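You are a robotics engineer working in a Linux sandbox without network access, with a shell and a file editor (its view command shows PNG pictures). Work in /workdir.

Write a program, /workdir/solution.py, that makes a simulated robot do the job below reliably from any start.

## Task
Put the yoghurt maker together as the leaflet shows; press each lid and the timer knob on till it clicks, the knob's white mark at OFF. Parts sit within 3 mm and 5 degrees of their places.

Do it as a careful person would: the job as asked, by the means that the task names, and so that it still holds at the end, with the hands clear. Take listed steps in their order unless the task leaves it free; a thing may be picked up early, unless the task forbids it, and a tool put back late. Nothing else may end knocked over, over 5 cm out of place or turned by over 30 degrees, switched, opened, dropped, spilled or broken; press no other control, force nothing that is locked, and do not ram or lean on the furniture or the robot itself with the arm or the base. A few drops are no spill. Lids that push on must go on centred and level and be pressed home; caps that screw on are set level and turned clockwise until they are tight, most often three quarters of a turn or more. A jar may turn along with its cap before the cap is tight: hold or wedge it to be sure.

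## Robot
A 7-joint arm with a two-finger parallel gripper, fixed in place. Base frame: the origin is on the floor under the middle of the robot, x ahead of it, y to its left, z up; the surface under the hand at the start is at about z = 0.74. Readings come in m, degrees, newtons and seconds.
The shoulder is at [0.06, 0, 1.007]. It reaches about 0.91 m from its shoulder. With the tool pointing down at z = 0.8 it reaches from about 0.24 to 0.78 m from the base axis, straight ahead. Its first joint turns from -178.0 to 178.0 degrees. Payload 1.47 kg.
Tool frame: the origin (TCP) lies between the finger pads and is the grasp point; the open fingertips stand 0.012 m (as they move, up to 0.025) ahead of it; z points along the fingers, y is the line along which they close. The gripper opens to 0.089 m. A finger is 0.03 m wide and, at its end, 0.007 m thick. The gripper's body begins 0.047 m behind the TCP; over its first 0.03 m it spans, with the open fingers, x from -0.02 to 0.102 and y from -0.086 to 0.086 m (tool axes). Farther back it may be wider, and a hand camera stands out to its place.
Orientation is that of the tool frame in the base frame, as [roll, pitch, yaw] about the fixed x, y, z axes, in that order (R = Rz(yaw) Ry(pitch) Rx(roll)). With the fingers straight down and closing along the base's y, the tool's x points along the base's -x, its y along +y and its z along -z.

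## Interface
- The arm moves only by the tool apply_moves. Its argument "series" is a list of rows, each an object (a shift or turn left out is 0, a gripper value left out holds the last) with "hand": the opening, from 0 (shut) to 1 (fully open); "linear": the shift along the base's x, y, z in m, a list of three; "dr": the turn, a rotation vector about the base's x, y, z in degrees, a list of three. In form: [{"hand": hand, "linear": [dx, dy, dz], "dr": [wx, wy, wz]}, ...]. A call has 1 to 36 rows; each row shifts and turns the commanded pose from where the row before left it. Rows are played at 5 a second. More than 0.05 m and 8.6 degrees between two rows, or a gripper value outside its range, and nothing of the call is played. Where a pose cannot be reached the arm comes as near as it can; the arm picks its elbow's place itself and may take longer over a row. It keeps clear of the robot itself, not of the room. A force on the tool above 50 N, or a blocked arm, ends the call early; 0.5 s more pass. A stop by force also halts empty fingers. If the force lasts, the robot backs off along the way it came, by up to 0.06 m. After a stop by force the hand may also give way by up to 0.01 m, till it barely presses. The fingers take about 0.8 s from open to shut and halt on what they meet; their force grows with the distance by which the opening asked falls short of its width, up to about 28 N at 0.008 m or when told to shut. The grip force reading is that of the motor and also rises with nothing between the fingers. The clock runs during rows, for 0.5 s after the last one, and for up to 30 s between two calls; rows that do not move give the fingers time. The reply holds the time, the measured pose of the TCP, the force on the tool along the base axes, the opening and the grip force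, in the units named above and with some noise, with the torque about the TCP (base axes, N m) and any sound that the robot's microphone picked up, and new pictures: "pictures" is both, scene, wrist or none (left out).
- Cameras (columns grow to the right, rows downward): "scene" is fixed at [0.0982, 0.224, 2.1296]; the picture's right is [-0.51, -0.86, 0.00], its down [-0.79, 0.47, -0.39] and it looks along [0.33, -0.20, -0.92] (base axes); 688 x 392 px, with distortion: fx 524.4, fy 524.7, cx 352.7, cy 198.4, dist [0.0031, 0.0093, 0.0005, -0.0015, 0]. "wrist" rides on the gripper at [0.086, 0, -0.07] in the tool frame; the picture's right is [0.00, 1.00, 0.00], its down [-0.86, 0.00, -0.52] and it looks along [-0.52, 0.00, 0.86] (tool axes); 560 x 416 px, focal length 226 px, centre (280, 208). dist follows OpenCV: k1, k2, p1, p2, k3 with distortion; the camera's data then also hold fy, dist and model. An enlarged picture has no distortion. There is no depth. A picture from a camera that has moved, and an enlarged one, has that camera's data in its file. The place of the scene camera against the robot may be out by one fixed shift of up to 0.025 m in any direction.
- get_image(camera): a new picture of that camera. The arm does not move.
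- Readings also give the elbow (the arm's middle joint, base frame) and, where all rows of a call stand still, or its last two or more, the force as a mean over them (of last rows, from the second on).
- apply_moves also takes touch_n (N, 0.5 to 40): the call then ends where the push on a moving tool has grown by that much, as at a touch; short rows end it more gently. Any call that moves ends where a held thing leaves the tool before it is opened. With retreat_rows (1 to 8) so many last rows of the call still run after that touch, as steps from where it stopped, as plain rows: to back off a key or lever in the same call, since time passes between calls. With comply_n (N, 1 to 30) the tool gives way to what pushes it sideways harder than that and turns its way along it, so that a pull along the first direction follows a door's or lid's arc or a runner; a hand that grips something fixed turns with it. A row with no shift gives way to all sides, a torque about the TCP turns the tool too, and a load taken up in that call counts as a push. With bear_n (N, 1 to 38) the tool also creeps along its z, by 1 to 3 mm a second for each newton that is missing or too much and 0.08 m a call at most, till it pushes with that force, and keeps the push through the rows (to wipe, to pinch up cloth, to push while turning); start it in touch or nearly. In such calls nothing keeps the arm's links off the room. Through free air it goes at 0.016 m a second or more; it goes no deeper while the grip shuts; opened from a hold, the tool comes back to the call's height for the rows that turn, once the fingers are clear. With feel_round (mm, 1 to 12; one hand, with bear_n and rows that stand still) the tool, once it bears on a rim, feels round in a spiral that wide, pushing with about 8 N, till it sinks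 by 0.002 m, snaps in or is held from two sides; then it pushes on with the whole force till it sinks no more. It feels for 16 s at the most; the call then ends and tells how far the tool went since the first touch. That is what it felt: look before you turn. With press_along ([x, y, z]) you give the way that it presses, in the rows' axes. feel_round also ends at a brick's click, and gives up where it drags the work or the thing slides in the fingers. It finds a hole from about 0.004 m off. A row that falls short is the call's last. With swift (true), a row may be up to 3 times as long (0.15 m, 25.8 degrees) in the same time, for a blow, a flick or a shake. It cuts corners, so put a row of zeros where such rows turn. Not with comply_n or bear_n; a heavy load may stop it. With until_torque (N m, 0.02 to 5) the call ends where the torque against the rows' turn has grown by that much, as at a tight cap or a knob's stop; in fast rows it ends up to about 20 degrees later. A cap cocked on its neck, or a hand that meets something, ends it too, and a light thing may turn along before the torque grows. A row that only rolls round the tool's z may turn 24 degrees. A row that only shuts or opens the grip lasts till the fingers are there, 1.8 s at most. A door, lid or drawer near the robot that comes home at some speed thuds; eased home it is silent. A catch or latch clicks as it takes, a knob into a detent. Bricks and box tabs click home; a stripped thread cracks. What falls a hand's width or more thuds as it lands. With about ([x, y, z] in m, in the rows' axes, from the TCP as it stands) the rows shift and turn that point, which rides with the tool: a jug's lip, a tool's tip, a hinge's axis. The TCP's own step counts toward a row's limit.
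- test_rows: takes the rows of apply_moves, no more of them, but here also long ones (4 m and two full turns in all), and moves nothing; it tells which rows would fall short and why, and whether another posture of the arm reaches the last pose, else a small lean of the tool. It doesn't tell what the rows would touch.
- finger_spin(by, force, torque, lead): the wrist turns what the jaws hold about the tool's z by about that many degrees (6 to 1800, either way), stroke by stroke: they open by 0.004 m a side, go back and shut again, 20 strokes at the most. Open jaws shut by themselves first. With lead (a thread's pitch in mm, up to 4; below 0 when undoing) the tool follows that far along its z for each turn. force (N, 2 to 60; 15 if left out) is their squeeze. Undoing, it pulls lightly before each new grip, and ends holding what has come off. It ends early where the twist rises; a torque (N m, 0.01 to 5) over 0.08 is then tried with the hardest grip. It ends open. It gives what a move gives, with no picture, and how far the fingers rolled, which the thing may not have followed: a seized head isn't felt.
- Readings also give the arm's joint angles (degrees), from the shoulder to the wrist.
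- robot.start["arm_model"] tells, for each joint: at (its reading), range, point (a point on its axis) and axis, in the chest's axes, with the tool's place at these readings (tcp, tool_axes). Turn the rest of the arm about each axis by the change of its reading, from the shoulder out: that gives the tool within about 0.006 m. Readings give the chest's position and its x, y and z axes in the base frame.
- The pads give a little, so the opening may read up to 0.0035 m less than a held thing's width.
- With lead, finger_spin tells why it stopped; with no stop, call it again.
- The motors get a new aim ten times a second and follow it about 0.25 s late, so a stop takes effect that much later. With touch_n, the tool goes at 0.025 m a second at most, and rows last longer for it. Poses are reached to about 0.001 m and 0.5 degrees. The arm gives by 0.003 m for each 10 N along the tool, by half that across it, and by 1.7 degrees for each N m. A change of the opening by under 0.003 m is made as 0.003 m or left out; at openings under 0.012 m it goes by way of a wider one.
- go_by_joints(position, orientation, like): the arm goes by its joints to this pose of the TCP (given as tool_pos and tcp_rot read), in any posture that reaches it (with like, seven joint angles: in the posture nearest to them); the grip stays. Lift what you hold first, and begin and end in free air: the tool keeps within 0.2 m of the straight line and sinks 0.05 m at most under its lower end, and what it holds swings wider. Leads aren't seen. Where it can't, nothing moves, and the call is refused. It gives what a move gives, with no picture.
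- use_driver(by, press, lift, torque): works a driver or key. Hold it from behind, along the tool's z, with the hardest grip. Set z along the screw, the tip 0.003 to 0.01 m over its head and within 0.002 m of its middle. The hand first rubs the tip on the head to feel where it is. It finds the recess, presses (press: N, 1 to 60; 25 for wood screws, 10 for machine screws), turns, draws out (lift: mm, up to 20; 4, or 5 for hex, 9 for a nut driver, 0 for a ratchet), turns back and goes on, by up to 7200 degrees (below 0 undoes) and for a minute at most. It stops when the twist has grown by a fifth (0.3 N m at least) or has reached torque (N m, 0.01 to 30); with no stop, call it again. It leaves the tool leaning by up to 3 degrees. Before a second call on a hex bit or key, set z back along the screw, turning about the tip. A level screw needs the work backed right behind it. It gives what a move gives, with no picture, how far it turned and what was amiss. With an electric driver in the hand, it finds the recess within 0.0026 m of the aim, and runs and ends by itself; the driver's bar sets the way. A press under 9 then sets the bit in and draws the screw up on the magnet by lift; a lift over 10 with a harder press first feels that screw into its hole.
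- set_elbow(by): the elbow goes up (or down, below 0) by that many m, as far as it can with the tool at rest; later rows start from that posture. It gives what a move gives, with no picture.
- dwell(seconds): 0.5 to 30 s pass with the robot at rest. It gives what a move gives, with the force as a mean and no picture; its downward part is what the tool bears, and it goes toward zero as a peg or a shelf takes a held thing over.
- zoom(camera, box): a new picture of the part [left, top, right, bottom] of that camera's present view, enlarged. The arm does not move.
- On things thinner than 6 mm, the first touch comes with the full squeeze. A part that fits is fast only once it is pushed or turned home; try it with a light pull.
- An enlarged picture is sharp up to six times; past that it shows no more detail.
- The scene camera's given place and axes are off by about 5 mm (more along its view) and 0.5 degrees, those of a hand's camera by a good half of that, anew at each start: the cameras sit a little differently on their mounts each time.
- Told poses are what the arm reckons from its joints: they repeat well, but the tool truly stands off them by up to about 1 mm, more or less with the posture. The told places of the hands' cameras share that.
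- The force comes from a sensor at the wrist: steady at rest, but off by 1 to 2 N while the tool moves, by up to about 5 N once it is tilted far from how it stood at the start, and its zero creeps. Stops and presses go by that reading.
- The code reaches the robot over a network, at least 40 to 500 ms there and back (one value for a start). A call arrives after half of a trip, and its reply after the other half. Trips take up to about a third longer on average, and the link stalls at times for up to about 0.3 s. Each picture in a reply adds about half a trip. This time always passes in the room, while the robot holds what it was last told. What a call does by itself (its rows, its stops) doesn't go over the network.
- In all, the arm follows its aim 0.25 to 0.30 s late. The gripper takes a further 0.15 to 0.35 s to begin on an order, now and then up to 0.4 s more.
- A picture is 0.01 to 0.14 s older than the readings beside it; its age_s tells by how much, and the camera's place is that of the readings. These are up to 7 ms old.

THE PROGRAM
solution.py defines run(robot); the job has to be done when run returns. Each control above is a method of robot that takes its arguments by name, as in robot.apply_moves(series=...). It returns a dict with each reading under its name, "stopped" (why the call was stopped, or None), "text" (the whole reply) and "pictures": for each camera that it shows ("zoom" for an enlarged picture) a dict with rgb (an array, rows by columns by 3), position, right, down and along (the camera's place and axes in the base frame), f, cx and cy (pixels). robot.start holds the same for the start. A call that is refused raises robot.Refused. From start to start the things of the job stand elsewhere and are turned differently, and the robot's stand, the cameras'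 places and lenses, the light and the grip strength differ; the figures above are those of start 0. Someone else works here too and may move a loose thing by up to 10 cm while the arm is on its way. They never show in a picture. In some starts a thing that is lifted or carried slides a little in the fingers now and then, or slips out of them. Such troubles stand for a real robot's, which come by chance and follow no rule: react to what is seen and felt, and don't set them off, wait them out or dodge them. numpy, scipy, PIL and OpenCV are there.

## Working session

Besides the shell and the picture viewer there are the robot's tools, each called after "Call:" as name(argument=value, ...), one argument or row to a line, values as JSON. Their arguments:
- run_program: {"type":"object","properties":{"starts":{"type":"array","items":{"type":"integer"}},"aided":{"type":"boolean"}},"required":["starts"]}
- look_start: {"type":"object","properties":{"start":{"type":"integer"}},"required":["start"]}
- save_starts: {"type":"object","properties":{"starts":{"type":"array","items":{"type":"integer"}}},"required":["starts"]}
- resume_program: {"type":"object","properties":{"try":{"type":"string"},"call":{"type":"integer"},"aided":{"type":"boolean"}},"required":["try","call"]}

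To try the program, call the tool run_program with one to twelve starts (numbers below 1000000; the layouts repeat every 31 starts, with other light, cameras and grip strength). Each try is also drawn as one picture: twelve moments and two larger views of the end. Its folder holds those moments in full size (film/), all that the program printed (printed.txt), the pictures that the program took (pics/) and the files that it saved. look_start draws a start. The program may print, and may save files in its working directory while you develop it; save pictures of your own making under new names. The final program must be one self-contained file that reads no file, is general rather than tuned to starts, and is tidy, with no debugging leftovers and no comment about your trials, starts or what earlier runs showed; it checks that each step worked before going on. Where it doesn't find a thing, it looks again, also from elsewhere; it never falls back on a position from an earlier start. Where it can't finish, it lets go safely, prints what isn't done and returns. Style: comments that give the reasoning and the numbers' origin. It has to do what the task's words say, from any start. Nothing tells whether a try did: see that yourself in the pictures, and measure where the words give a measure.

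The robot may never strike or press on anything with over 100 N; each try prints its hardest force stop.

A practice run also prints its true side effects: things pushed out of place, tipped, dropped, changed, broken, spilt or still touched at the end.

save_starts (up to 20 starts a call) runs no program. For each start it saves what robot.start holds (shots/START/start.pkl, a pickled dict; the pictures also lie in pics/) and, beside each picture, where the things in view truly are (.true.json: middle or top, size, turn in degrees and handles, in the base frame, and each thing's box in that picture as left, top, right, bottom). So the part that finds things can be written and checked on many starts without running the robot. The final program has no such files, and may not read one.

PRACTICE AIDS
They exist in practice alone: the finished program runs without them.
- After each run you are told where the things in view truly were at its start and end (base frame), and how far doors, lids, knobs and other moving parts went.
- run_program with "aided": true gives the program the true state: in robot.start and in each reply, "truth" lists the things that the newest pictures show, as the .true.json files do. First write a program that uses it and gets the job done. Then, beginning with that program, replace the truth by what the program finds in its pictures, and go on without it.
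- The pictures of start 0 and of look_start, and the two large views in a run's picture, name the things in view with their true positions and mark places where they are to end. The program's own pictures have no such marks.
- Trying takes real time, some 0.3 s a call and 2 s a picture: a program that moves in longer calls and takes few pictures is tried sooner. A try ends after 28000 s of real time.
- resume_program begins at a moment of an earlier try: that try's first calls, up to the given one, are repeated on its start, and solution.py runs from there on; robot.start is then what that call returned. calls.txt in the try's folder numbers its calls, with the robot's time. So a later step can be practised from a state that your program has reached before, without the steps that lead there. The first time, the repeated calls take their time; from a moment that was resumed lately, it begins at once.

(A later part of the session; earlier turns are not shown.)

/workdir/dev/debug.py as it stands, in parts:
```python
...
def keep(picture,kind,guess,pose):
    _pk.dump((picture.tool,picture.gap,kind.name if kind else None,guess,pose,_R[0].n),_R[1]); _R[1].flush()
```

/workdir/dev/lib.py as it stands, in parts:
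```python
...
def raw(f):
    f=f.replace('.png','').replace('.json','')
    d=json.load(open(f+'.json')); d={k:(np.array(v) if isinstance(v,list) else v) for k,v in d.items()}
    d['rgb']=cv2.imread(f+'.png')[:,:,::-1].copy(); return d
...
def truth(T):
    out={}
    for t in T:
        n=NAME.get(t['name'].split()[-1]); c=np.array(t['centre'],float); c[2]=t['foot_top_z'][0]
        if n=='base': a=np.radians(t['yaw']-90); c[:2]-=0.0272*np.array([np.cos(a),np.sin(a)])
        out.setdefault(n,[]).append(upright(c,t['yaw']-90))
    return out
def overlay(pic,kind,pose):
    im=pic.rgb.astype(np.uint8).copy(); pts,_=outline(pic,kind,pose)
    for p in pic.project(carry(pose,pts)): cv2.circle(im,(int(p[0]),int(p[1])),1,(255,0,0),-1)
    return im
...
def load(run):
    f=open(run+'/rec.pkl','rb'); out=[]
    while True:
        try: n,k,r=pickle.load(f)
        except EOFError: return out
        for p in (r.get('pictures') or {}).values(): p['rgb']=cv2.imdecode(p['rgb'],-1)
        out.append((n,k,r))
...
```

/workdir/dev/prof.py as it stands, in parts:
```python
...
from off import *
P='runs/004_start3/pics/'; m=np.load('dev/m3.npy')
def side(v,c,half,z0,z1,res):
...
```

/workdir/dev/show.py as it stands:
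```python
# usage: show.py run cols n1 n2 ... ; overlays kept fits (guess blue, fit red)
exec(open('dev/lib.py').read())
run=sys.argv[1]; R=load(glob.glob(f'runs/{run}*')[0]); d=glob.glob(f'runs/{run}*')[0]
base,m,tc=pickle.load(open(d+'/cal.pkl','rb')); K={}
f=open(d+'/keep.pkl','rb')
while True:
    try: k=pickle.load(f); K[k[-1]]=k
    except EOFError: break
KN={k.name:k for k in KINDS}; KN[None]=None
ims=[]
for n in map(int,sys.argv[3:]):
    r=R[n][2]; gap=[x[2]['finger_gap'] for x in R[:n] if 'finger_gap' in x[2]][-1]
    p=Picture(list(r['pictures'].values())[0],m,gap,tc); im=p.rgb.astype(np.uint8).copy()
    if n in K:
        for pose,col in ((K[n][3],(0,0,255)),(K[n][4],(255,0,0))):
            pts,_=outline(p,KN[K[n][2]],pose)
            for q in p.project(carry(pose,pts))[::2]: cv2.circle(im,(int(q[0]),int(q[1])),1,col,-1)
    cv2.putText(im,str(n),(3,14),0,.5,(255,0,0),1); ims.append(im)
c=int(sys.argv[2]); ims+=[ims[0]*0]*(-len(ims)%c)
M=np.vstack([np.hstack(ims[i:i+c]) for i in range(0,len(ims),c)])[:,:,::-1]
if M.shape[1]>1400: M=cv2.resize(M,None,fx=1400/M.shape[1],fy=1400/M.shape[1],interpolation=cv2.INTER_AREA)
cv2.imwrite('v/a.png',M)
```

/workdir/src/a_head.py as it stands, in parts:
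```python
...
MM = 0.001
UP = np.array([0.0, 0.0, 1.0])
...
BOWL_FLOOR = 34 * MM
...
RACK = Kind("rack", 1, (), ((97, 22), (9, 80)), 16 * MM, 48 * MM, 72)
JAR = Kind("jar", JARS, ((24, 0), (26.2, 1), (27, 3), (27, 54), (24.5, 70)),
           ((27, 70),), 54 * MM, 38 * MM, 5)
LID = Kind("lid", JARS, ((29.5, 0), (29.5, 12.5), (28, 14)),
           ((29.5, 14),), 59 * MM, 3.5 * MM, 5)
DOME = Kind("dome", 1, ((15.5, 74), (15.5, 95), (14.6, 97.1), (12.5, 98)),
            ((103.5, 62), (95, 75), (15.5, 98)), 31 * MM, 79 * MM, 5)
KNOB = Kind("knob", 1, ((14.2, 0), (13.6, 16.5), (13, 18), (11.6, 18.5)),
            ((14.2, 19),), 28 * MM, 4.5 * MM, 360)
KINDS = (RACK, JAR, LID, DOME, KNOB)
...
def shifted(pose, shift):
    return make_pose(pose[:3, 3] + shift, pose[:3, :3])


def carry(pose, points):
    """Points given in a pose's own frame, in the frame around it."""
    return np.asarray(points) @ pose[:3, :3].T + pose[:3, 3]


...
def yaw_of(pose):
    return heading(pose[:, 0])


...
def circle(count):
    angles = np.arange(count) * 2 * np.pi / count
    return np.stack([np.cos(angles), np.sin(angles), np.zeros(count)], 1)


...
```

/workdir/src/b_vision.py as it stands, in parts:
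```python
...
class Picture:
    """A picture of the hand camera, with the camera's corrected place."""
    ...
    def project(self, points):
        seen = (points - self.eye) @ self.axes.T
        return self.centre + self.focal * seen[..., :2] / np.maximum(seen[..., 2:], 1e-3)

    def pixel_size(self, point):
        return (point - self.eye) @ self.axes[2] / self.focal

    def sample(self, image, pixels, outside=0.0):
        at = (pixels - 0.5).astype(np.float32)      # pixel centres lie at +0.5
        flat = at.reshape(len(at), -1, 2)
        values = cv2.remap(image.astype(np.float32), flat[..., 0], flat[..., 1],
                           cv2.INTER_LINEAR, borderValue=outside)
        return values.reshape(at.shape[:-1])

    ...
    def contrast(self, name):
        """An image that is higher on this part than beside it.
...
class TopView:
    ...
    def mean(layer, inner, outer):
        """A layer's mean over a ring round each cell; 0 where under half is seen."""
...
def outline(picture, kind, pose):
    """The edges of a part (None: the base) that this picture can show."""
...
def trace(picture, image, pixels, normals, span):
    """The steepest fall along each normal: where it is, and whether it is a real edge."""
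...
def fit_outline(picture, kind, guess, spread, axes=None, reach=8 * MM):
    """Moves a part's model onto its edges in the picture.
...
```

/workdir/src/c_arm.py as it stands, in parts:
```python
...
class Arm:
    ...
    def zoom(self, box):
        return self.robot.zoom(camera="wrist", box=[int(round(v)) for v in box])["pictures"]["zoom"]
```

```bash
cd /workdir && grep -v "press" runs/007_start7/printed.txt | awk '/hold jar/ && !/ 0\.9| 1\.0 / {next} {print}' | sed -n 12,95p | cut -c1-110; grep -c click runs/007_start7/log.txt; python3 dev/show.py 007 3 227 229 233 246 257 278 322 327 340
```

```text
[46] hold rack [0.6  0.36 0.13] [-0.    0.36  0.03] 0.97 15.5
[49] hold rack [0.62 0.35 0.17] [-0.    0.42  0.02] 0.97 15.5
[50] base [-0.17 -0.46 -0.  ] 0.43
[52] hold rack [0.57 0.34 0.14] [-0.    0.41  0.01] 0.97 15.5
[54] base [-0.41 -0.19  0.  ] 0.41
[57] hold rack [2.69 0.35 0.12] [-0.    2.62  0.06] 0.97 15.5
[57] touch [-0.76 -0.01 16.7 ] [-1.9  1.  -0.7]
[61] locate jar [-5.29 18.12  0.  ] 0.1
TROUBLE the jar is not where it was seen
[70] locate jar [-2.3  0.2 -0. ] 0.82
[70] plan jar [ 0.34 -0.06] True 0.0 0.0
[73] locate jar [-0.36 -0.46 -0.  ] 0.62
[76] locate jar [-0.28  0.01 -0.  ] 0.63
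[76] held [ 0.07 -0.65 -0.2 ]
[77] gap 53.6
[78] hold jar [-1.34  0.06  0.85] [ 0.   -0.93  0.  ] 0.98 53.6
[80] hold jar [-1.29 -0.    0.73] [-0.   -1.11 -0.  ] 0.98 53.6
[83] base [-0.54  0.13 -0.  ] 0.99
[87] base [-0.84  0.14  0.  ] 0.98
[90] touch [0.81 0.19 0.27] [ 0.  -0.5  0.4]
[94] locate jar [-2.39  2.04 -0.  ] 0.69
[94] plan jar [ 0.3  -0.21] True 0.0 0.0
[97] locate jar [-0.26  0.   -0.  ] 0.61
[100] locate jar [-0.24  0.11 -0.  ] 0.62
[100] held [-0.75 -0.24 -0.16]
[101] gap 53.1
[104] hold jar [-0.14  0.19  0.93] [-0.    0.42 -0.  ] 0.93 53.1
[107] base [-0.2  -0.85 -0.  ] 0.97
[111] base [-0.69 -1.28  0.  ] 1.0
[114] touch [-0.06  0.3   0.17] [-0.1 -0.5  0.2]
[118] locate jar [-0.21  1.47 -0.  ] 0.81
[118] plan jar [ 0.48 -0.25] True 0.0 0.0
[121] locate jar [-0.63  0.26 -0.  ] 0.61
[124] locate jar [-0.56  0.24 -0.  ] 0.62
[124] held [-0.48 -0.11 -0.03]
[125] gap 53.6
[126] hold jar [-0.4  -0.09  0.85] [ 0.   -0.88 -0.  ] 0.94 53.6
[128] hold jar [-0.39 -0.12  0.45] [ 0.   -1.28  0.  ] 0.94 53.6
[130] hold jar [-0.42 -0.12  0.96] [-0.   -0.49 -0.  ] 0.69 53.6
[131] base [-0.18  0.24  0.  ] 0.92
[133] hold jar [-0.36 -0.14  0.97] [ 0.   -0.45 -0.  ] 0.58 53.6
[135] base [-0.22  0.11  0.  ] 0.87
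[138] touch [ 0.27  0.21 17.15] [-0.1  0.  -0.5]
[142] locate jar [-2.18 -1.09 -0.  ] 0.74
[142] plan jar [ 0.39 -0.4 ] True 0.0 0.0
[145] locate jar [ 0.03  0.17 -0.  ] 0.57
[148] locate jar [-1.02  0.95 -0.  ] 0.63
[148] held [-2.16  0.79  0.57]
[149] gap 53.1
[152] hold jar [-0.18  0.17  0.27] [ 0.   -0.47  0.  ] 0.96 53.1
[155] base [-0.14 -0.69  0.  ] 0.93
[159] base [-0.35 -1.    0.  ] 0.87
[162] touch [-0.49 -2.47 15.93] [-1.8 -2.2  0.3]
[166] locate jar [ 0.57  2.92 -0.  ] 0.71
[166] plan jar [ 0.53 -0.43] True 0.0 0.0
[169] locate jar [ 0.19  0.22 -0.  ] 0.49
TROUBLE the jar is not where it was seen
[179] locate jar [-0.84  0.39 -0.  ] 0.73
[179] plan jar [ 0.53 -0.43] True 0.0 0.0
[182] locate jar [-0.28 -0.01 -0.  ] 0.6
[185] locate jar [-0.88  0.71 -0.  ] 0.6
[185] held [-0.84  0.58 -0.63]
[186] gap 53.6
[189] hold jar [-0.61  0.1   1.2 ] [ 0.   -0.55  0.  ] 0.96 53.6
[192] base [-0.38 -0.3   0.  ] 0.86
[196] base [-0.64 -0.37  0.  ] 0.85
[199] touch [-0.55  0.84  0.54] [ 0.1 -0.2  0.1]
[203] locate lid [-1.09 -0.46 -0.  ] 0.43
TROUBLE the lid is not where it was seen
[213] locate lid [-1.33 -0.24 -0.  ] 0.53
[213] plan lid [0.42 0.22] True 0.0 0.0
[216] locate lid [-0.09  0.36 -0.  ] 0.58
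[219] locate lid [-0.21  0.07 -0.  ] 0.53
[219] held [ 0.36 -0.41 -0.03]
[220] gap 58.8
[221] hold lid [-1.33  0.03  1.73] [ 0.   -0.68 -0.  ] 0.98 58.8
[223] hold lid [-1.41  0.02  1.77] [ 0.   -0.61 -0.  ] 1.0 58.8
[225] hold lid [-1.37  0.04  1.72] [ 0.   -0.89  0.  ] 1.0 58.8
[226] base [-0.85 -0.11 -0.  ] 0.72
[228] hold lid [-1.3   0.04  1.64] [ 0.   -0.79  0.  ] 1.0 58.8
[230] base [-0.85 -0.3  -0.  ] 0.83
[233] hold lid [-1.32  0.06  1.63] [ 0.   -0.76  0.  ] 0.98 58.8
[233] touch [0.86 0.31 0.84] [ 0.  -0.1  0.6]
[246] hold lid [-2.6   0.06 -3.22] [ 0.   -1.78  0.  ] 1.0 58.8
0Traceback (most recent call last):
  File "/workdir/dev/show.py", line 13, in <module>
    p=Picture(list(r['pictures'].values())[0],m,gap,tc); im=p.rgb.astype(np.uint8).copy()
              ~~~~~~~~~~~~~~~~~~~~~~~~~~~~^^^
IndexError: list index out of range
```

```bash
cd /workdir && sed -n '22,60p' runs/007_start7/log.txt | grep -v zoom | cut -c1-330; python3 dev/show.py 007 3 57 138 162 219 221 228 233 246 278 313 327 340
```

```text
23 apply {'n': 1, 'd': [-0.9, -0.7, -0.8], 'h': 36.0} t=41.5 p=[0.6653, -0.2426, 0.939] F=[0.1, 0.1, 0.0] gap=0.0363 q=[-19, 39, -4, 66, 3, 75, -2] 
24 apply {'touch_n': 5, 'n': 17, 'd': [0.0, 0.0, -81.0], 'h': 36.0} t=45.6 p=[0.6649, -0.2422, 0.857] F=[0.2, 0.3, 0.3] gap=0.0363 q=[-19, 42, -4, 75, 3, 63, -2] 
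26 apply {'n': 2, 'd': [0.0, 0.0, 48.2], 'h': 36.0} t=47.0 p=[0.6652, -0.2427, 0.9057] F=[0.3, 0.2, -0.3] gap=0.0363 q=[-19, 40, -4, 71, 3, 70, -2] 
27 apply {'n': 5, 'd': [0.0, 0.0, 134.5], 'h': 36.0} t=48.8 p=[0.6648, -0.2427, 1.0397] F=[0.1, 0.2, 0.1] gap=0.0363 q=[-20, 44, -4, 42, 3, 94, -1] 
28 apply {'n': 7, 'd': [-194.8, -77.3, 80.5], 'h': 36.0} t=51.0 p=[0.4702, -0.3191, 1.1201] F=[0.0, 0.0, -0.1] gap=0.0363 q=[-25, -9, -12, 109, -2, 58, 2] 
29 get_image
30 apply {'n': 10, 'd': [29.8, 319.1, 0.1], 'h': 36.0} t=54.8 p=[0.5004, -0.001, 1.1204] F=[-0.1, 0.0, 0.1] gap=0.0363 q=[-7, -25, 6, 123, 2, 59, -2] 
31 get_image
32 apply {'n': 10, 'd': [-30.4, 321.0, -0.2], 'h': 36.0} t=57.7 p=[0.4688, 0.32, 1.1203] F=[-0.1, 0.2, -0.1] gap=0.0363 q=[12, -10, 24, 109, 6, 58, -4] 
33 get_image
34 apply {'n': 17, 'd': [163.8, -557.8, -179.5], 'h': 88.8} t=63.4 p=[0.6327, -0.2368, 0.9421] F=[0.1, 0.0, 0.1] gap=0.0884 q=[-17, 23, -6, 94, 3, 54, -2] 
35 apply {'n': 4, 'd': [86.1, -36.8, -1.3], 'h': 88.8} t=65.0 p=[0.7185, -0.2741, 0.9399] F=[0.1, -0.2, 0.3] gap=0.0884 q=[-20, 45, -6, 59, 4, 66, -2] 
37 apply {'n': 1, 'd': [1.1, -0.6, 0.9], 'h': 36.0} t=66.9 p=[0.7195, -0.2746, 0.9415] F=[0.1, 0.1, 0.3] gap=0.0363 q=[-20, 45, -6, 58, 4, 66, -2] 
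38 apply {'touch_n': 5, 'n': 17, 'd': [0.0, 0.0, -81.0], 'h': 36.0} t=71.0 p=[0.7192, -0.2746, 0.8594] F=[0.1, 0.1, 0.4] gap=0.0363 q=[-19, 48, -5, 67, 5, 55, -2] 
40 apply {'n': 1, 'd': [0.5, -0.4, 0.2], 'h': 36.0} t=72.2 p=[0.7193, -0.2747, 0.8599] F=[0.1, 0.1, 0.3] gap=0.0363 q=[-19, 48, -5, 67, 5, 55, -2] 
41 apply {'touch_n': 5, 'n': 9, 'd': [0.0, 0.0, -44.0], 'h': 36.0} t=74.7 p=[0.7204, -0.2752, 0.8158] F=[-0.1, 0.1, 0.5] gap=0.0363 q=[-19, 52, -5, 68, 5, 50, -3] 
43 apply {'n': 1, 'd': [0.0, 0.0, 0.0], 'h': 6.0} t=77.2 p=[0.7202, -0.2752, 0.8158] F=[0.3, -0.2, 1.0] gap=0.0155 q=[-20, 52, -5, 68, 5, 51, -3] mean force: [0.09, -0.02, 0.66]
45 apply {'n': 7, 'd': [0.0, 0.0, 125.0], 'h': 6.0} t=79.6 p=[0.7193, -0.2754, 0.9404] F=[-0.1, 0.3, -1.2] gap=0.0155 q=[-20, 46, -5, 57, 5, 67, -2] 
47 apply {'n': 4, 'd': [-87.2, 36.4, 0.0], 'h': 6.0} t=81.5 p=[0.6327, -0.2393, 0.9404] F=[0.0, 0.0, -0.9] gap=0.0155 q=[-18, 23, -6, 94, 4, 54, -2] 
48 apply {'n': 8, 'd': [-1.9, 258.9, 0.8], 'h': 6.0} t=83.7 p=[0.6307, 0.0202, 0.9413] F=[0.3, -0.4, -1.0] gap=0.0155 q=[4, 14, 0, 106, -6, 51, 33] 
51 apply {'touch_n': 5, 'n': 8, 'd': [0.0, 0.0, -36.0], 'h': 6.0} t=86.5 p=[0.6309, 0.0197, 0.905] F=[0.3, -0.2, -1.0] gap=0.0155 q=[4, 17, 0, 109, -7, 46, 33] 
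53 apply {'n': 1, 'd': [0.7, -0.1, -0.2], 'h': 6.0} t=87.7 p=[0.6312, 0.0198, 0.9055] F=[0.2, -0.2, -1.1] gap=0.0155 q=[4, 16, 0, 109, -7, 46, 33] 
55 apply {'touch_n': 5, 'n': 36, 'd': [0.0, 0.0, -70.2], 'h': 6.0} t=92.9 p=[0.6305, 0.0196, 0.8663] F=[-1.4, 0.9, -0.9] gap=0.0155 q=[4, 20, -1, 111, -7, 40, 33] stopped in row 22: the force on the tool changed by as much as was asked; the commanded pose now lies on the row's line, as far along as the tool got
56 apply {'n': 3, 'd': [0.0, 0.0, 0.0], 'h': 6.0} t=94.2 p=[0.6307, 0.0196, 0.8667] F=[-1.9, 1.0, -0.7] gap=0.0155 q=[4, 20, -1, 111, -7, 40, 33] mean force: [-1.89, 1.14, -0.73]
58 apply {'n': 1, 'd': [0.0, 0.0, 0.0], 'h': 24.0} t=95.8 p=[0.6314, 0.0203, 0.8667] F=[0.1, 0.0, 0.1] gap=0.0239 q=[4, 20, -1, 111, -7, 40, 33] mean force: [-0.62, 0.36, 0.06]
59 apply {'n': 5, 'd': [0.0, 0.0, 96.0], 'h': 24.0} t=97.4 p=[0.6315, 0.0202, 0.962] F=[-0.1, 0.1, 0.1] gap=0.0239 q=[4, 13, 0, 104, -6, 54, 32] 
60 apply {'n': 12, 'd': [-359.1, -211.8, -22.5], 'h': 88.8} t=100.5 p=[0.2723, -0.1928, 0.9401] F=[0.2, 0.0, 0.2] gap=0.0884 q=[-19, -38, -21, 153, -14, 64, 13] 
```

View /workdir/v/a.png

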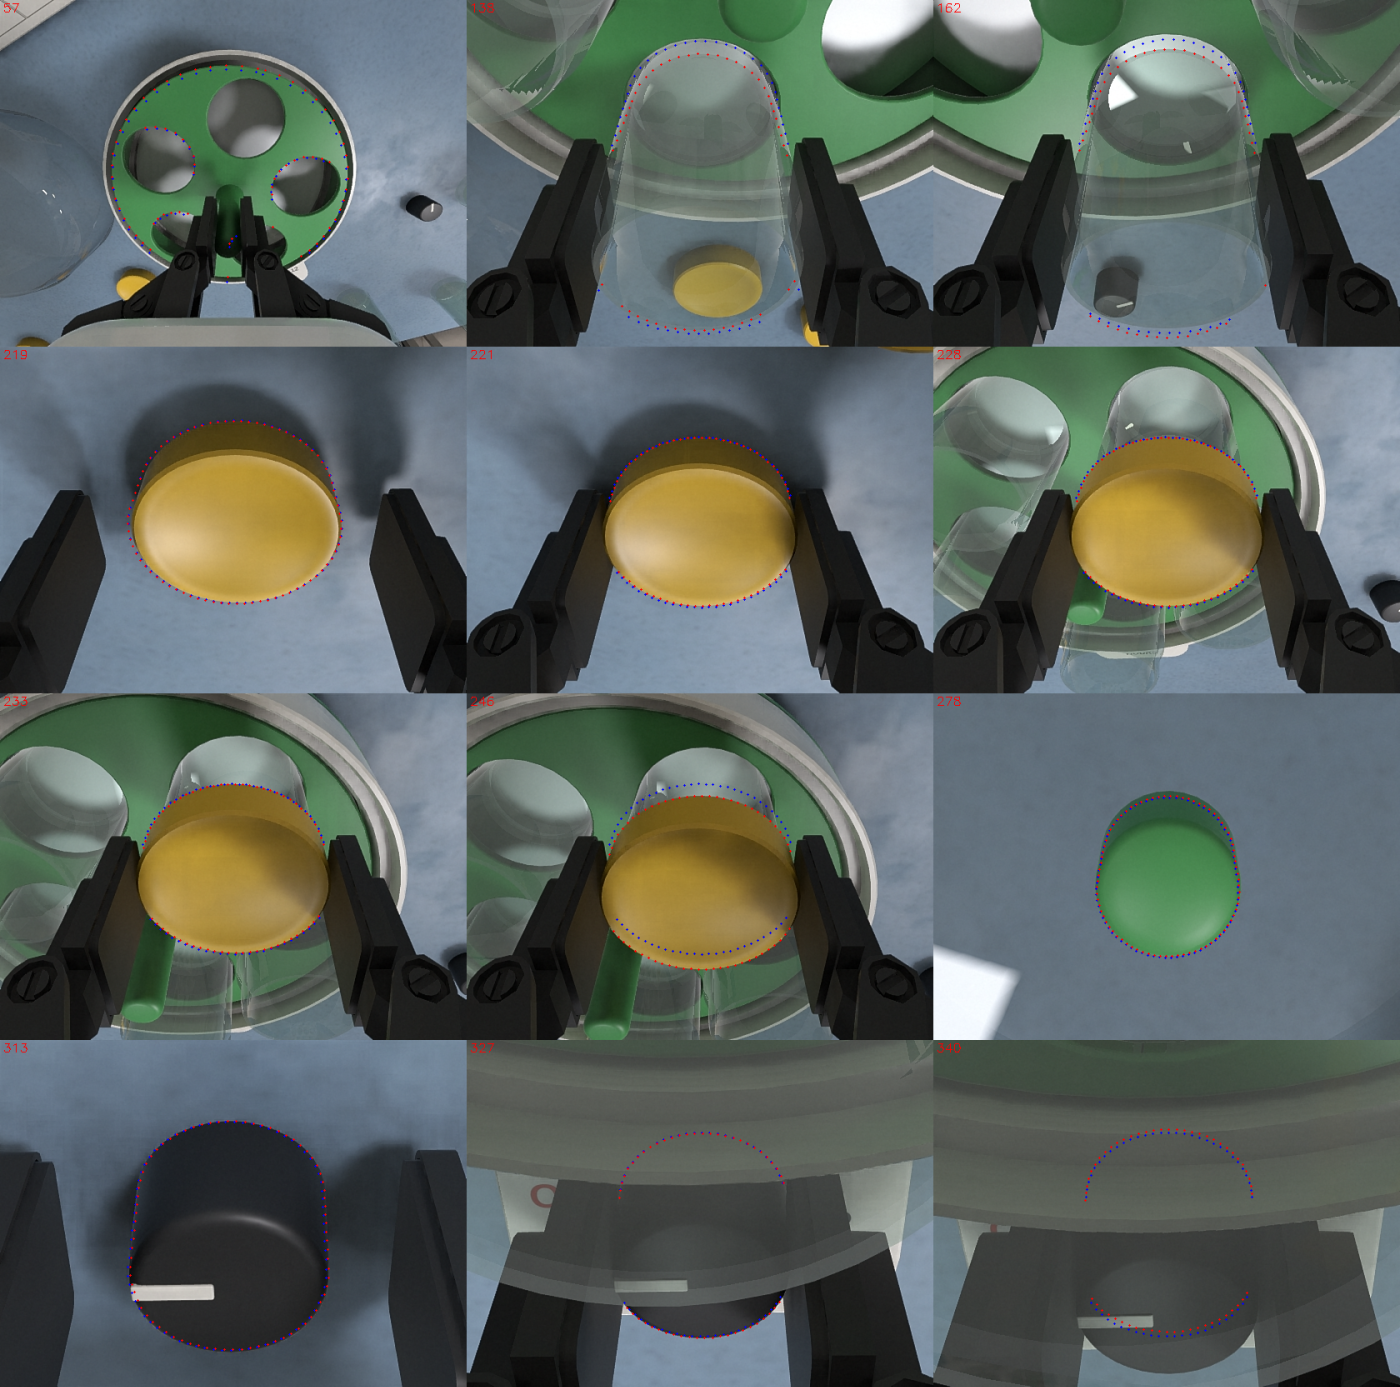

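```bash
cd /workdir && cat >> dev/lib.py <<'E'
KN={k.name:k for k in KINDS}; KN[None]=None
class Run:
    def __init__(s,run):
        s.d=glob.glob(f'runs/{run}*')[0]; s.R=load(s.d); s.base,s.m,s.tc=pickle.load(open(s.d+'/cal.pkl','rb')); s.K={}
        f=open(s.d+'/keep.pkl','rb')
        while True:
            try: k=pickle.load(f); s.K[k[-1]]=k
            except EOFError: break
    def pic(s,n):
        gap=[x[2]['finger_gap'] for x in s.R[:n] if 'finger_gap' in x[2]][-1]
        return Picture(list(s.R[n][2]['pictures'].values())[0],s.m,gap,s.tc)
E
cat > dev/prof2.py <<'E'
exec(open('dev/lib.py').read())
from scipy.optimize import least_squares as LS
import dataclasses
def fitprof(kind,groups,mk,p0,rounds=3):
    # groups: list of (pose,[pictures])
    p=np.array(p0,float); xy=np.zeros((len(groups),2))
    for it in range(rounds):
        k=dataclasses.replace(kind,outline=mk(p)); obs=[]
        for g,(pose,pics) in enumerate(groups):
            P=shifted(pose,np.append(xy[g],0)*MM)
            for pic in pics:
                pts,nor=outline(pic,k,P); px=pic.project(carry(P,pts)); sc=pic.pixel_size(P[:3,3])
                e,real=trace(pic,pic.contrast(kind.name),px,nor,min(14,max(4,(1.5 if it==0 else .7)*MM/sc))); obs.append((g,pic,e[real],sc))
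        def res(x,split=False):
            pr=mk(x[:len(p)]); out=[]
            P3=np.concatenate([circle(180)*r+UP*z for r,z in pr])*MM
            for g,pic,e,sc in obs:
                P=shifted(groups[g][0],np.append(x[len(p)+2*g:len(p)+2*g+2],0)*MM)
                px=pic.project(carry(P,P3)); h=px[cv2.convexHull(np.float32(px),returnPoints=False).ravel()]
                d=np.roll(h,-1,0)-h; n=d[:,::-1]*[1,-1]/np.linalg.norm(d,axis=1,keepdims=True); n*=np.sign(((h-h.mean(0))*n).sum(1))[:,None]
                out.append((e@n.T-(h*n).sum(1)).max(1)*sc/MM)
            return out if split else np.concatenate(out+[(x[:len(p)]-p0)*.03])
        r=LS(res,np.append(p,xy.ravel()),loss='cauchy',f_scale=.15,diff_step=None,x_scale=1.0); p=r.x[:len(p)]; xy=r.x[len(p):].reshape(-1,2)
    print(kind.name,np.round(mk(p),2).tolist(),'xy',xy.ravel()); print(' med abs',np.array([np.median(abs(a)) for a in res(r.x,True)]))
    return dataclasses.replace(kind,outline=mk(p)),[shifted(g[0],np.append(d,0)*MM) for g,d in zip(groups,xy)]
r=Run('007')
def grp(*ns): return (r.K[ns[-1]][4],[r.pic(n) for n in ns])
m3=np.load('dev/m3.npy'); m3[3:]=np.degrees(m3[3:]); T3=truth(json.load(open('shots/3/pics/000_scene.true.json'))['things'])
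tc3=Picture(pickle.load(open('shots/3/start.pkl','rb'))['pictures']['wrist'],m3,.0888).table_colour
def old(kind,ns):
    pics=[Picture(raw(glob.glob(f'runs/004_start3/pics/{n:03d}_*.png')[0]),m3,.0888,tc3) for n in ns]
    p=pics[0]; pose=min(T3[kind.name],key=lambda t:np.linalg.norm(p.project(t[:3,3]+UP*kind.tips)-p.size/2)); return pose,pics
ims=[]
def go(kind,groups,mk,p0):
    k,P=fitprof(kind,groups,mk,p0)
    for g in (0,-1): ims.append(overlay(groups[g][1][-1],k,P[g]))
print(sorted(glob.glob('runs/004_start3/pics/*zoom.png'))[-16:])
go(LID,[grp(213,216,219),grp(251,254,257),old(LID,[98,100])],lambda p:((p[0],0),(p[1],p[2]),(p[1],p[3]),(p[4],14)),[28.5,29.5,11,13,28.5])
go(KNOB,[grp(307,310,313),old(KNOB,[93,95])],lambda p:((p[0],0),(p[1],p[2]),(p[3],p[4])),[14.2,13.6,17,12.4,18.5])
go(DOME,[grp(278,288,298),old(DOME,[104,106])],lambda p:((p[0],p[1]),(p[2],p[3]),(p[4],98)),[15.5,70,15.5,95,13])
go(JAR,[grp(70,73,76),grp(94,97,100),grp(118,121,124),grp(179,182,185),old(JAR,[83,85,87,89])],lambda p:((p[0],0),(p[1],p[2]),(p[1],p[3]),(p[4],70)),[25,27,3,54,24.5])
cv2.imwrite('v/a.png',cv2.resize(np.vstack([np.hstack(ims[i:i+4]) for i in (0,4)])[:,:,::-1],None,fx=.7,fy=.7,interpolation=cv2.INTER_AREA))
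E
ls runs/004_start3/pics/*zoom.png | tail -16 | xargs -n1 basename | tr '\n' ' '; sed -i '/^print(sorted/d' dev/prof2.py; python3 dev/prof2.py
```

```text
051_zoom.png 054_zoom.png 060_zoom.png 065_zoom.png 070_zoom.png 075_zoom.png 082_zoom.png 084_zoom.png 087_zoom.png 089_zoom.png 093_zoom.png 095_zoom.png 098_zoom.png 100_zoom.png 104_zoom.png 106_zoom.png Traceback (most recent call last):
  File "/workdir/dev/prof2.py", line 29, in <module>
    tc3=Picture(pickle.load(open('shots/3/start.pkl','rb'))['pictures']['wrist'],m3,.0888).table_colour
        ~~~~~~~^^^^^^^^^^^^^^^^^^^^^^^^^^^^^^^^^^^^^^^^^^^^^^^^^^^^^^^^^^^^^^^^^^^^^^^^^^^
  File "b_vision", line 14, in __init__
    def res(x,split=False):
    ^^^^^^^^^^^^^^^^^^^
  File "b_vision", line 35, in remount
    k,P=fitprof(kind,groups,mk,p0)
    
  File "a_head", line 96, in turn
  File "scipy/spatial/transform/_rotation.pyx", line 1280, in scipy.spatial.transform._rotation.Rotation.from_rotvec
ValueError: Expected `rot_vec` to have shape (3,) or (N, 3), got (4,)
```

```bash
cd /workdir && python3 -c "
import numpy as np; print(np.load('dev/m3.npy'))"; grep -n m3 dev/ba*.py dev/prof.py dev/off.py | head -5
```

```text
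[ 0.00102508 -0.00218575 -0.00193205  0.00078167 -0.00191291 -0.00025456
  0.        ]
dev/ba4.py:44:  if not usef: np.save('dev/m3.npy',np.r_[x[:6],0])
dev/prof.py:3:P='runs/004_start3/pics/'; m=np.load('dev/m3.npy')
```

```bash
cd /workdir && sed -i "s|m3=np.load('dev/m3.npy');|m3=np.load('dev/m3.npy')[:6];|; s|old(JAR,\[83,85,87,89\])|old(JAR,[82,84,87,89])|" dev/prof2.py && python3 dev/prof2.py
```

```text
lid [[28.68, 0.0], [28.85, 13.17], [28.85, 13.17], [28.06, 14.0]] xy [ 0.88 -0.1  -0.21  0.84 -0.68  0.83]
 med abs [0.35 0.09 0.04 0.21 0.08 0.11 0.12 0.05]
knob [[14.4, 0.0], [13.54, 17.58], [13.06, 18.5]] xy [ 0.37 -0.08 -0.51  0.99]
 med abs [0.05 0.1  0.23 0.04 0.06]
dome [[15.87, 72.26], [15.79, 94.87], [8.98, 98.0]] xy [ 0.2   0.04 -0.63  0.45]
 med abs [0.07 0.13 0.08 0.07 0.07]
jar [[25.34, 0.0], [26.93, 3.43], [26.93, 54.26], [23.93, 70.0]] xy [ 0.38 -0.02  0.39 -0.23  0.73 -0.32  0.53 -0.35 -0.57  0.29]
 med abs [0.34 0.1  0.14 0.15 0.11 0.19 0.11 0.11 0.22 0.21 0.11 0.19 0.17 0.17 0.19 0.23]
```

View /workdir/v/a.png

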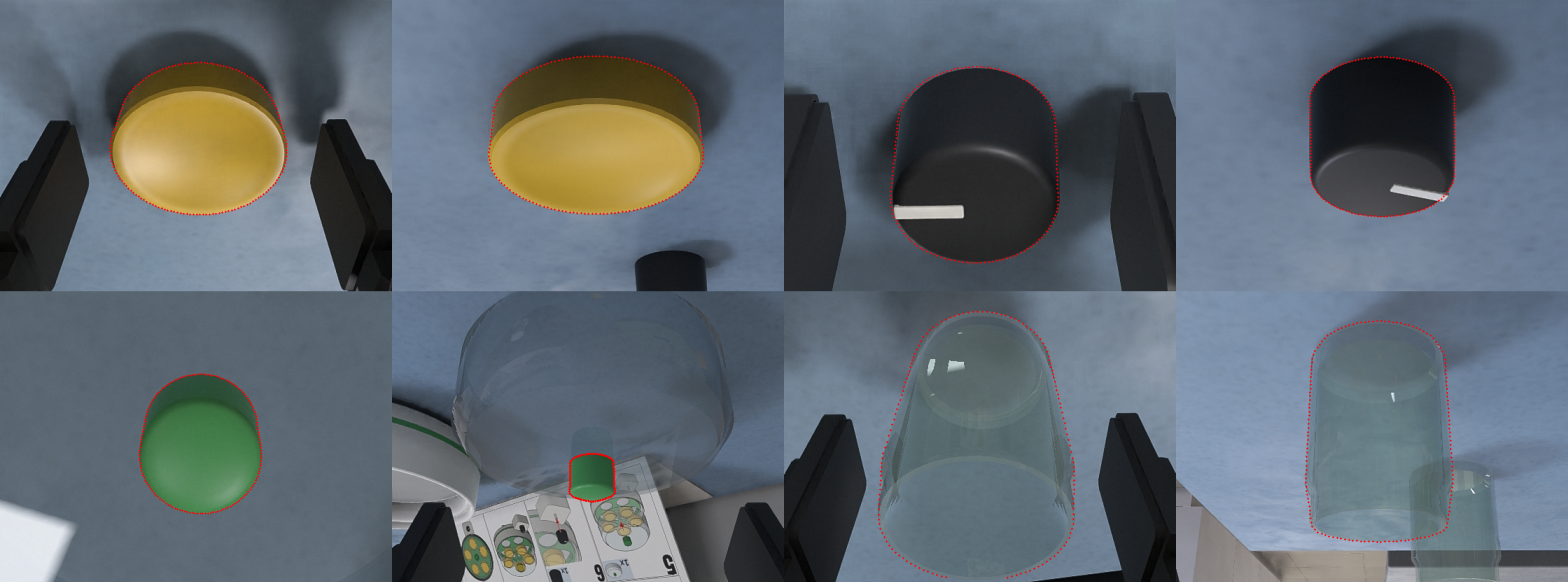

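```bash
cd /workdir && cat > dev/t2.py <<'E'
exec(open('dev/lib.py').read())
r=Run('007')
m3=np.load('dev/m3.npy')[:6]; m3[3:]=np.degrees(m3[3:]); T3=truth(json.load(open('shots/3/pics/000_scene.true.json'))['things'])
tc3=Picture(pickle.load(open('shots/3/start.pkl','rb'))['pictures']['wrist'],m3,.0888).table_colour
ims=[]
for n in (82,84,87,89):
    p=Picture(raw(f'runs/004_start3/pics/{n:03d}_zoom.png'),m3,.0888,tc3)
    pose=min(T3['jar'],key=lambda t:np.linalg.norm(p.project(t[:3,3]+UP*.04)-p.size/2)); c=pose[:3,3]+[-.00057,.00029,0]
    # sample along the tangent (contour generator) curves
    d=(p.eye-c)*[1,1,0]; D=np.linalg.norm(d); d/=D; s=np.cross(UP,d)
    rr,zz=np.meshgrid(np.arange(-32,32,.2)*MM,np.arange(76,-6,-.2)*MM)
    k=np.abs(rr)/D
    P=c+zz[...,None]*UP+(rr*np.sqrt(1-k*k))[...,None]*s+(np.abs(rr)*k)[...,None]*d
    v=p.sample(cv2.GaussianBlur(p.tint,(0,0),1),p.project(P)); im=cv2.cvtColor(((v+.02)*2500).clip(0,255).astype(np.uint8),cv2.COLOR_GRAY2BGR)
    for x in (-27,-24,24,27): im[::6,int((x+32)/.2)]=(0,0,255)
    for z in range(0,71,10): im[int((76-z)/.2),::6]=(0,255,255)
    ims.append(im); print(np.degrees(np.arctan2(p.eye[2]-c[2],D)))
cv2.imwrite('v/a.png',np.hstack(ims))
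E
python3 dev/t2.py
```

```text
84.7491175635653
63.8172210678406
55.15299144762764
32.40905037622423/workdir/dev/t2.py:13: RuntimeWarning: invalid value encountered in sqrt
  P=c+zz[...,None]*UP+(rr*np.sqrt(1-k*k))[...,None]*s+(np.abs(rr)*k)[...,None]*d
```

View /workdir/v/a.png

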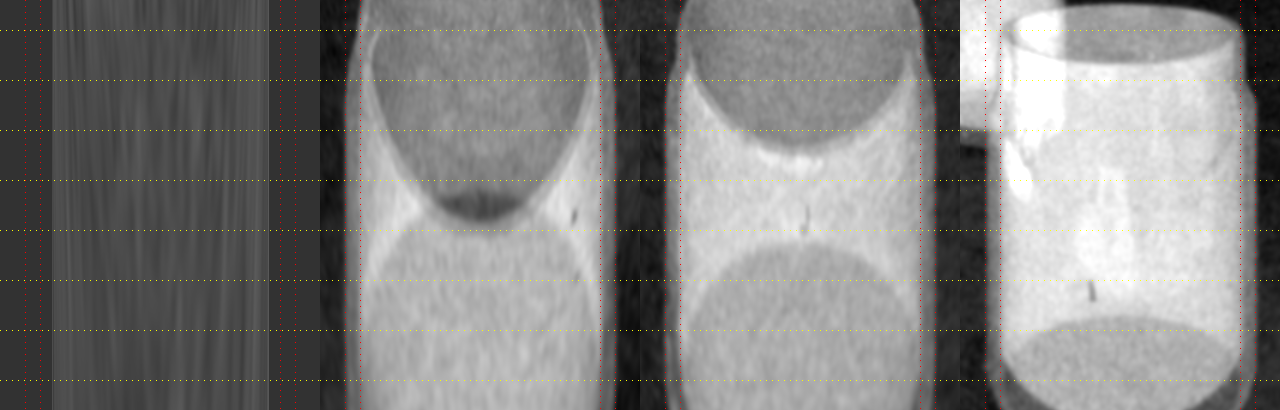

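```bash
cd /workdir && sed -n '84,90p' runs/007_start7/log.txt | cut -c1-200; sed -n '84,90p' runs/007_start7/calls.txt | cut -c1-150; cat > solution.py <<'E'
import numpy as np
def run(robot):
    H=44/88.8
    def mv(d,n=1,**k):
        return robot.apply_moves(series=[{'hand':H,'linear':[v/1000/n for v in d]}]*n,**k)
    r=mv([0,0,0],2); p0=np.array(r['tool_pos'])*1000; print(p0)
    def show(tag,r):
        ex=[l for l in r['text'].split('\n') if not l.startswith(('t:','tool_pos','tcp_rot','wrist_force','moment','finger_gap','grip_force','joint','elbow','chest','truth'))]
        print(tag,r['t'],np.round(np.array(r['tool_pos'])*1000-p0,1),r['tcp_rot'],r['wrist_force'],' / '.join(ex)[:330])
    def back(r,off):
        p=np.array(r['tool_pos'])*1000
        r=mv([0,0,p0[2]-p[2]],6); p=np.array(r['tool_pos'])*1000
        return mv(p0+off-p,1)
    for off in ([0,0,0],[2,0,0],[0,-2,0],[-3,2,0]):
        r=back(r,off); r=mv([0,0,-36],18,touch_n=10,comply_n=1.5); show(f'comply {off}',r)
        r=back(r,off); r=mv([0,0,-36],18,touch_n=4); show(f'plain {off}',r)
        r=mv([0,0,0],2,bear_n=8,feel_round=4); show('  feel',r)
    r=back(r,[0,0,0]); robot.get_image(camera='wrist')
E
```

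```text
84 apply {'touch_n': 5, 'n': 15, 'd': [0.0, 0.0, -75.0], 'h': 44.0} t=136.3 p=[0.6809, -0.0167, 0.8643] F=[0.0, 0.3, -0.5] gap=0.0536 q=[3, 35, -5, 86, 3, 59, 34] 
85 zoom
86 apply {'n': 1, 'd': [0.2, -0.5, 0.2], 'h': 44.0} t=137.4 p=[0.6808, -0.0166, 0.865] F=[0.0, -0.1, -0.8] gap=0.0536 q=[3, 35, -5, 86, 3, 59, 35] 
87 zoom
88 apply {'touch_n': 12, 'n': 28, 'd': [0.0, 0.0, -55.0], 'h': 44.0} t=142.5 p=[0.6816, -0.0171, 0.8342] F=[0.3, -0.3, 0.6] gap=0.0536 q=[3, 37, -5, 88, 4, 55, 34] stopped in row 21: the force on the 
89 apply {'n': 3, 'd': [0.0, 0.0, 0.0], 'h': 44.0} t=143.8 p=[0.6816, -0.0169, 0.8342] F=[0.0, -0.5, 0.4] gap=0.0536 q=[3, 37, -5, 87, 4, 55, 34] mean force: [-0.04, -0.42, 0.54]
90 zoom
84 136.3 s apply_moves
85 136.4 s zoom
86 137.4 s apply_moves
87 137.6 s zoom
88 142.5 s apply_moves
89 143.8 s apply_moves
90 143.9 s zoom
```

Call:
resume_program(
  try="007_start7",
  call=86,
)

```text
start 7: the program ran to its end; ended at 258 s after 32 calls; force stops 0; side effects: ym jar0 is still touched; picture: runs/008_start7/film.png
truly, at the start (base frame, m): yoghurt maker base middle [0.603, 0.02, 0.773], turned -90.0 degrees; green jar rack middle [0.666, -0.242, 0.78], turned -87.0 degrees; glass yoghurt jar middle [0.344, -0.063, 0.775], turned 31.0 degrees; glass yoghurt jar middle [0.303, -0.206, 0.775], turned 117.0 degrees; glass yoghurt jar middle [0.479, -0.25, 0.775], turned -116.0 degrees; glass yoghurt jar middle [0.389, -0.402, 0.775], turned -105.0 degrees; glass yoghurt jar middle [0.527, -0.432, 0.775], turned 77.0 degrees; clear dome cover middle [0.705, 0.263, 0.789], turned -92.0 degrees; yellow jar lid middle [0.42, 0.223, 0.747], turned -89.0 degrees; yellow jar lid middle [0.52, 0.227, 0.747], turned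 -144.0 degrees; yellow jar lid middle [0.461, 0.357, 0.747], turned -148.0 degrees; yellow jar lid middle [0.466, 0.495, 0.747], turned -166.0 degrees; yellow jar lid middle [0.677, 0.437, 0.747], turned -17.0 degrees; black timer knob middle [0.483, -0.18, 0.749], turned 173.0 degrees
truly, at the end (base frame, m): yoghurt maker base middle [0.603, 0.02, 0.773], turned -90.0 degrees; green jar rack middle [0.631, 0.02, 0.814], turned -88.0 degrees; glass yoghurt jar middle [0.681, -0.017, 0.84], turned 19.0 degrees; glass yoghurt jar middle [0.303, -0.206, 0.775], turned 117.0 degrees; glass yoghurt jar middle [0.479, -0.25, 0.775], turned -116.0 degrees; glass yoghurt jar middle [0.389, -0.402, 0.775], turned -105.0 degrees; glass yoghurt jar middle [0.527, -0.432, 0.775], turned 77.0 degrees; clear dome cover middle [0.705, 0.263, 0.789], turned -92.0 degrees; yellow jar lid middle [0.42, 0.223, 0.747], turned -89.0 degrees; yellow jar lid middle [0.52, 0.227, 0.747], turned -144.0 degrees; yellow jar lid middle [0.461, 0.357, 0.747], turned -148.0 degrees; yellow jar lid middle [0.466, 0.495, 0.747], turned -166.0 degrees; yellow jar lid middle [0.677, 0.437, 0.747], turned -17.0 degrees; black timer knob middle [0.483, -0.18, 0.749], turned 173.0 degrees; leaflet middle [0.929, 0.02, 0.873], turned -90.0 degrees
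[680.6 -16.6 864.9]
comply [0, 0, 0] 145.6 [  1.1  -0.3 -30.6] [-179.9, -0.5, -38.0] [-1.3, -0.1, 7.8] 
plain [0, 0, 0] 152.6 [  0.5   0.2 -30.8] [-180.0, -0.4, -38.0] [-0.1, -0.1, 0.5] stopped in row 18: the force on the tool changed by as much as was asked; the commanded pose now lies on the row's line, as far along as the tool got
  feel 169.9 [  2.2   0.4 -30.7] [-180.0, -0.4, -34.1] [-2.9, -1.2, 7.6] mean force: [0.01, -0.78, 7.3] / the tool went since the first touch: [0.0013, 0.0005, -0.0002]
comply [2, 0, 0] 175.5 [  2.4   0.1 -14.1] [-179.9, -0.7, -34.1] [0.1, 0.0, -0.7] stopped in row 11: the force on the tool changed by as much as was asked; the commanded pose now lies on the row's line, as far along as the tool got
plain [2, 0, 0] 180.8 [  2.4   0.  -14. ] [-179.9, -0.7, -34.1] [-0.2, -0.1, -0.6] stopped in row 9: the force on the tool changed by as much as was asked; the commanded pose now lies on the row's line, as far along as the tool got
  feel 199.1 [  0.9   3.5 -31. ] [-179.8, -1.3, -30.4] [-1.6, -2.6, 7.9] mean force: [-0.17, -0.54, 6.76] / the tool went since the first touch: [-0.0023, 0.0034, -0.0003]
comply [0, -2, 0] 206.2 [  0.3  -1.5 -31.1] [-179.8, -0.7, -30.4] [-0.7, -1.3, 5.1] 
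plain [0, -2, 0] 213.3 [  0.5  -1.9 -31. ] [180.0, -0.7, -30.4] [-0.1, -0.1, 0.6] stopped in row 18: the force on the tool changed by as much as was asked; the commanded pose now lies on the row's line, as far along as the tool got
  feel 223.6 [  2.8   7.4 -31.1] [-179.9, -1.3, -29.5] [3.0, -0.9, 6.0] mean force: [0.01, 0.06, 6.99] / the tool went since the first touch: [0.002, 0.0093, 0.0]
comply [-3, 2, 0] 230.7 [ -1.    2.2 -30.5] [179.9, -0.8, -29.5] [0.9, -1.6, 6.4] 
plain [-3, 2, 0] 237.2 [ -2.6   1.9 -23.2] [180.0, -1.0, -29.5] [1.0, -0.2, -0.6] stopped in row 14: the force on the tool changed by as much as was asked; the commanded pose now lies on the row's line, as far along as the tool got
  feel 254.8 [  1.8   0.2 -31.5] [-179.8, -0.5, -26.6] [-5.9, -0.1, 7.5] mean force: [0.54, -0.49, 6.93] / the tool went since the first touch: [0.0035, -0.0011, -0.001]
```

```bash
cd /workdir && python3 - <<'E'
p='src/a_head.py'; s=open(p).read()
s=s.replace('((24, 0), (26.2, 1), (27, 3), (27, 54), (24.5, 70))','((25.3, 0), (26.95, 3.4), (26.95, 54.3), (24, 70))')
s=s.replace('((29.5, 0), (29.5, 12.5), (28, 14))','((28.7, 0), (28.85, 13.2), (28.05, 14))')
s=s.replace('((15.5, 74), (15.5, 95), (14.6, 97.1), (12.5, 98))','((15.85, 72.3), (15.8, 94.9), (9, 98))')
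s=s.replace('((14.2, 0), (13.6, 16.5), (13, 18), (11.6, 18.5))','((14.4, 0), (13.55, 17.6), (13.05, 18.5))')
open(p,'w').write(s)
E
cat > dev/t2.py <<'E'
exec(open('dev/lib.py').read())
r=Run('007'); print(r.base[:3,3]*1000,r.m[:3]*1000,r.m[3:])
for ns in ((70,73,76,78,80),(94,97,100,102,104),(118,121,124,126,128),(142,145,148,150,152),(179,182,185,187,189),(213,216,219,221,223),(307,310,313,315,317),(278,288,298)):
    kind=KN[r.K[ns[0]][2]]; out=kind.name
    for i,n in enumerate(ns[:4]):
        p=r.pic(n); re=(15,8,3,3)[i]*MM
        pose,sup=fit_outline(p,kind,r.K[n][3],[re,re,0,0,0,0],reach=re); out+=f' {pose[:2,3]*1000} {sup:.2f}'
    p=r.pic(ns[2]); pose,sup=fit_outline(p,kind,r.K[ns[2]][3],[.003,.003,.003,0,0,0],reach=.003); out+=f'  z free {pose[:3,3]*1000}'
    print(out)
rack=shifted(r.base,UP*BOWL_FLOOR); ims=[]
for n in (83,87,107,111,131,135,155,159,192,196,226,230):
    p=r.pic(n); b,s1=fit_outline(p,None,r.base,[.005,.005,.002,0,0,0]); k,s2=fit_outline(p,RACK,rack,[.003,.003,.002,0,0,2],reach=.003)
    print(n,(b-r.base)[:3,3]*1000,round(s1,2),(k-rack)[:3,3]*1000,round(yaw_of(k)-yaw_of(rack),2),round(s2,2))
    if n in (87,135,196,230): ims.append(overlay(p,RACK,k))
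cv2.imwrite('v/a.png',np.vstack([np.hstack(ims[i:i+2]) for i in (0,2)])[:,:,::-1])
E
python3 dev/t2.py
```

```text
[629.81  19.84 740.16] [ 3.05  3.35 -3.03] [-0.    0.32  0.15]
jar [344.07 -63.35] 0.89 [343.9  -63.79] 0.97 [343.98 -63.84] 0.91 [344.28 -63.84] 0.92  z free [343.79 -63.79 739.95]
jar [ 303.07 -206.6 ] 0.85 [ 302.84 -206.66] 0.94 [ 302.65 -206.57] 0.83 [ 302.55 -206.69] 0.81  z free [ 302.62 -206.53  740.09]
jar [ 478.63 -250.83] 0.99 [ 478.61 -250.98] 0.98 [ 478.15 -250.79] 0.88 [ 478.6  -251.08] 0.86  z free [ 478.04 -250.73  740.04]
jar [ 389.19 -402.67] 1.00 [ 389.06 -402.45] 0.93 [ 388.78 -402.27] 0.91 [ 389.32 -401.68] 0.91  z free [ 388.69 -402.16  739.99]
jar [ 526.99 -432.26] 0.97 [ 526.68 -432.42] 0.96 [ 526.65 -432.37] 0.82 [ 526.93 -432.05] 0.60  z free [ 526.36 -432.14  739.81]
lid [419.5 222.7] 0.94 [420.09 222.32] 0.97 [419.92 222.35] 0.96 [420.18 222.57] 0.98  z free [419.84 222.3  740.04]
knob [ 482.66 -180.65] 0.99 [ 482.68 -180.38] 0.88 [ 482.34 -180.32] 0.49 [ 482.3  -180.43] 0.46  z free [ 482.46 -179.77  739.35]
dome [704.19 262.97] 1.00 [704.18 262.77] 1.00 [704.29 262.93] 1.00  z free [704.3  262.94 740.17]
83 [-0.61  0.19 -0.2 ] 0.99 [-0.6   0.26 -0.17] -359.92 0.95
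87 [-0.84  0.15  0.04] 0.98 [-0.72  0.16 -0.2 ] -359.88 0.93
107 [-0.22 -0.86 -0.04] 0.97 [ 0.69 -0.09 -0.04] -359.78 0.88
111 [-0.69 -1.38  0.42] 1.0 [ 0.29 -0.53  0.04] -359.81 0.87
131 [-0.16  0.22  0.14] 0.92 [0.7  0.53 0.12] -0.03 0.99
135 [-0.22  0.09  0.13] 0.87 [0.68 0.27 0.1 ] -0.07 0.98
155 [-0.11 -0.66  0.19] 0.93 [ 0.61 -0.98  0.12] -0.12 1.0
159 [-0.29 -0.92  0.27] 0.87 [ 0.48 -1.17  0.13] -0.07 0.97
192 [-0.32 -0.29  0.29] 0.86 [0.65 0.27 0.15] -0.12 0.99
196 [-0.34 -0.35  0.38] 0.85 [0.66 0.2  0.27] -0.15 0.99
226 [-0.85  0.01 -0.35] 0.72 [ 0.54  0.28 -0.23] -0.13 0.63
230 [-0.86 -0.25 -0.16] 0.83 [ 0.63 -0.04 -0.17] -0.07 0.73
```

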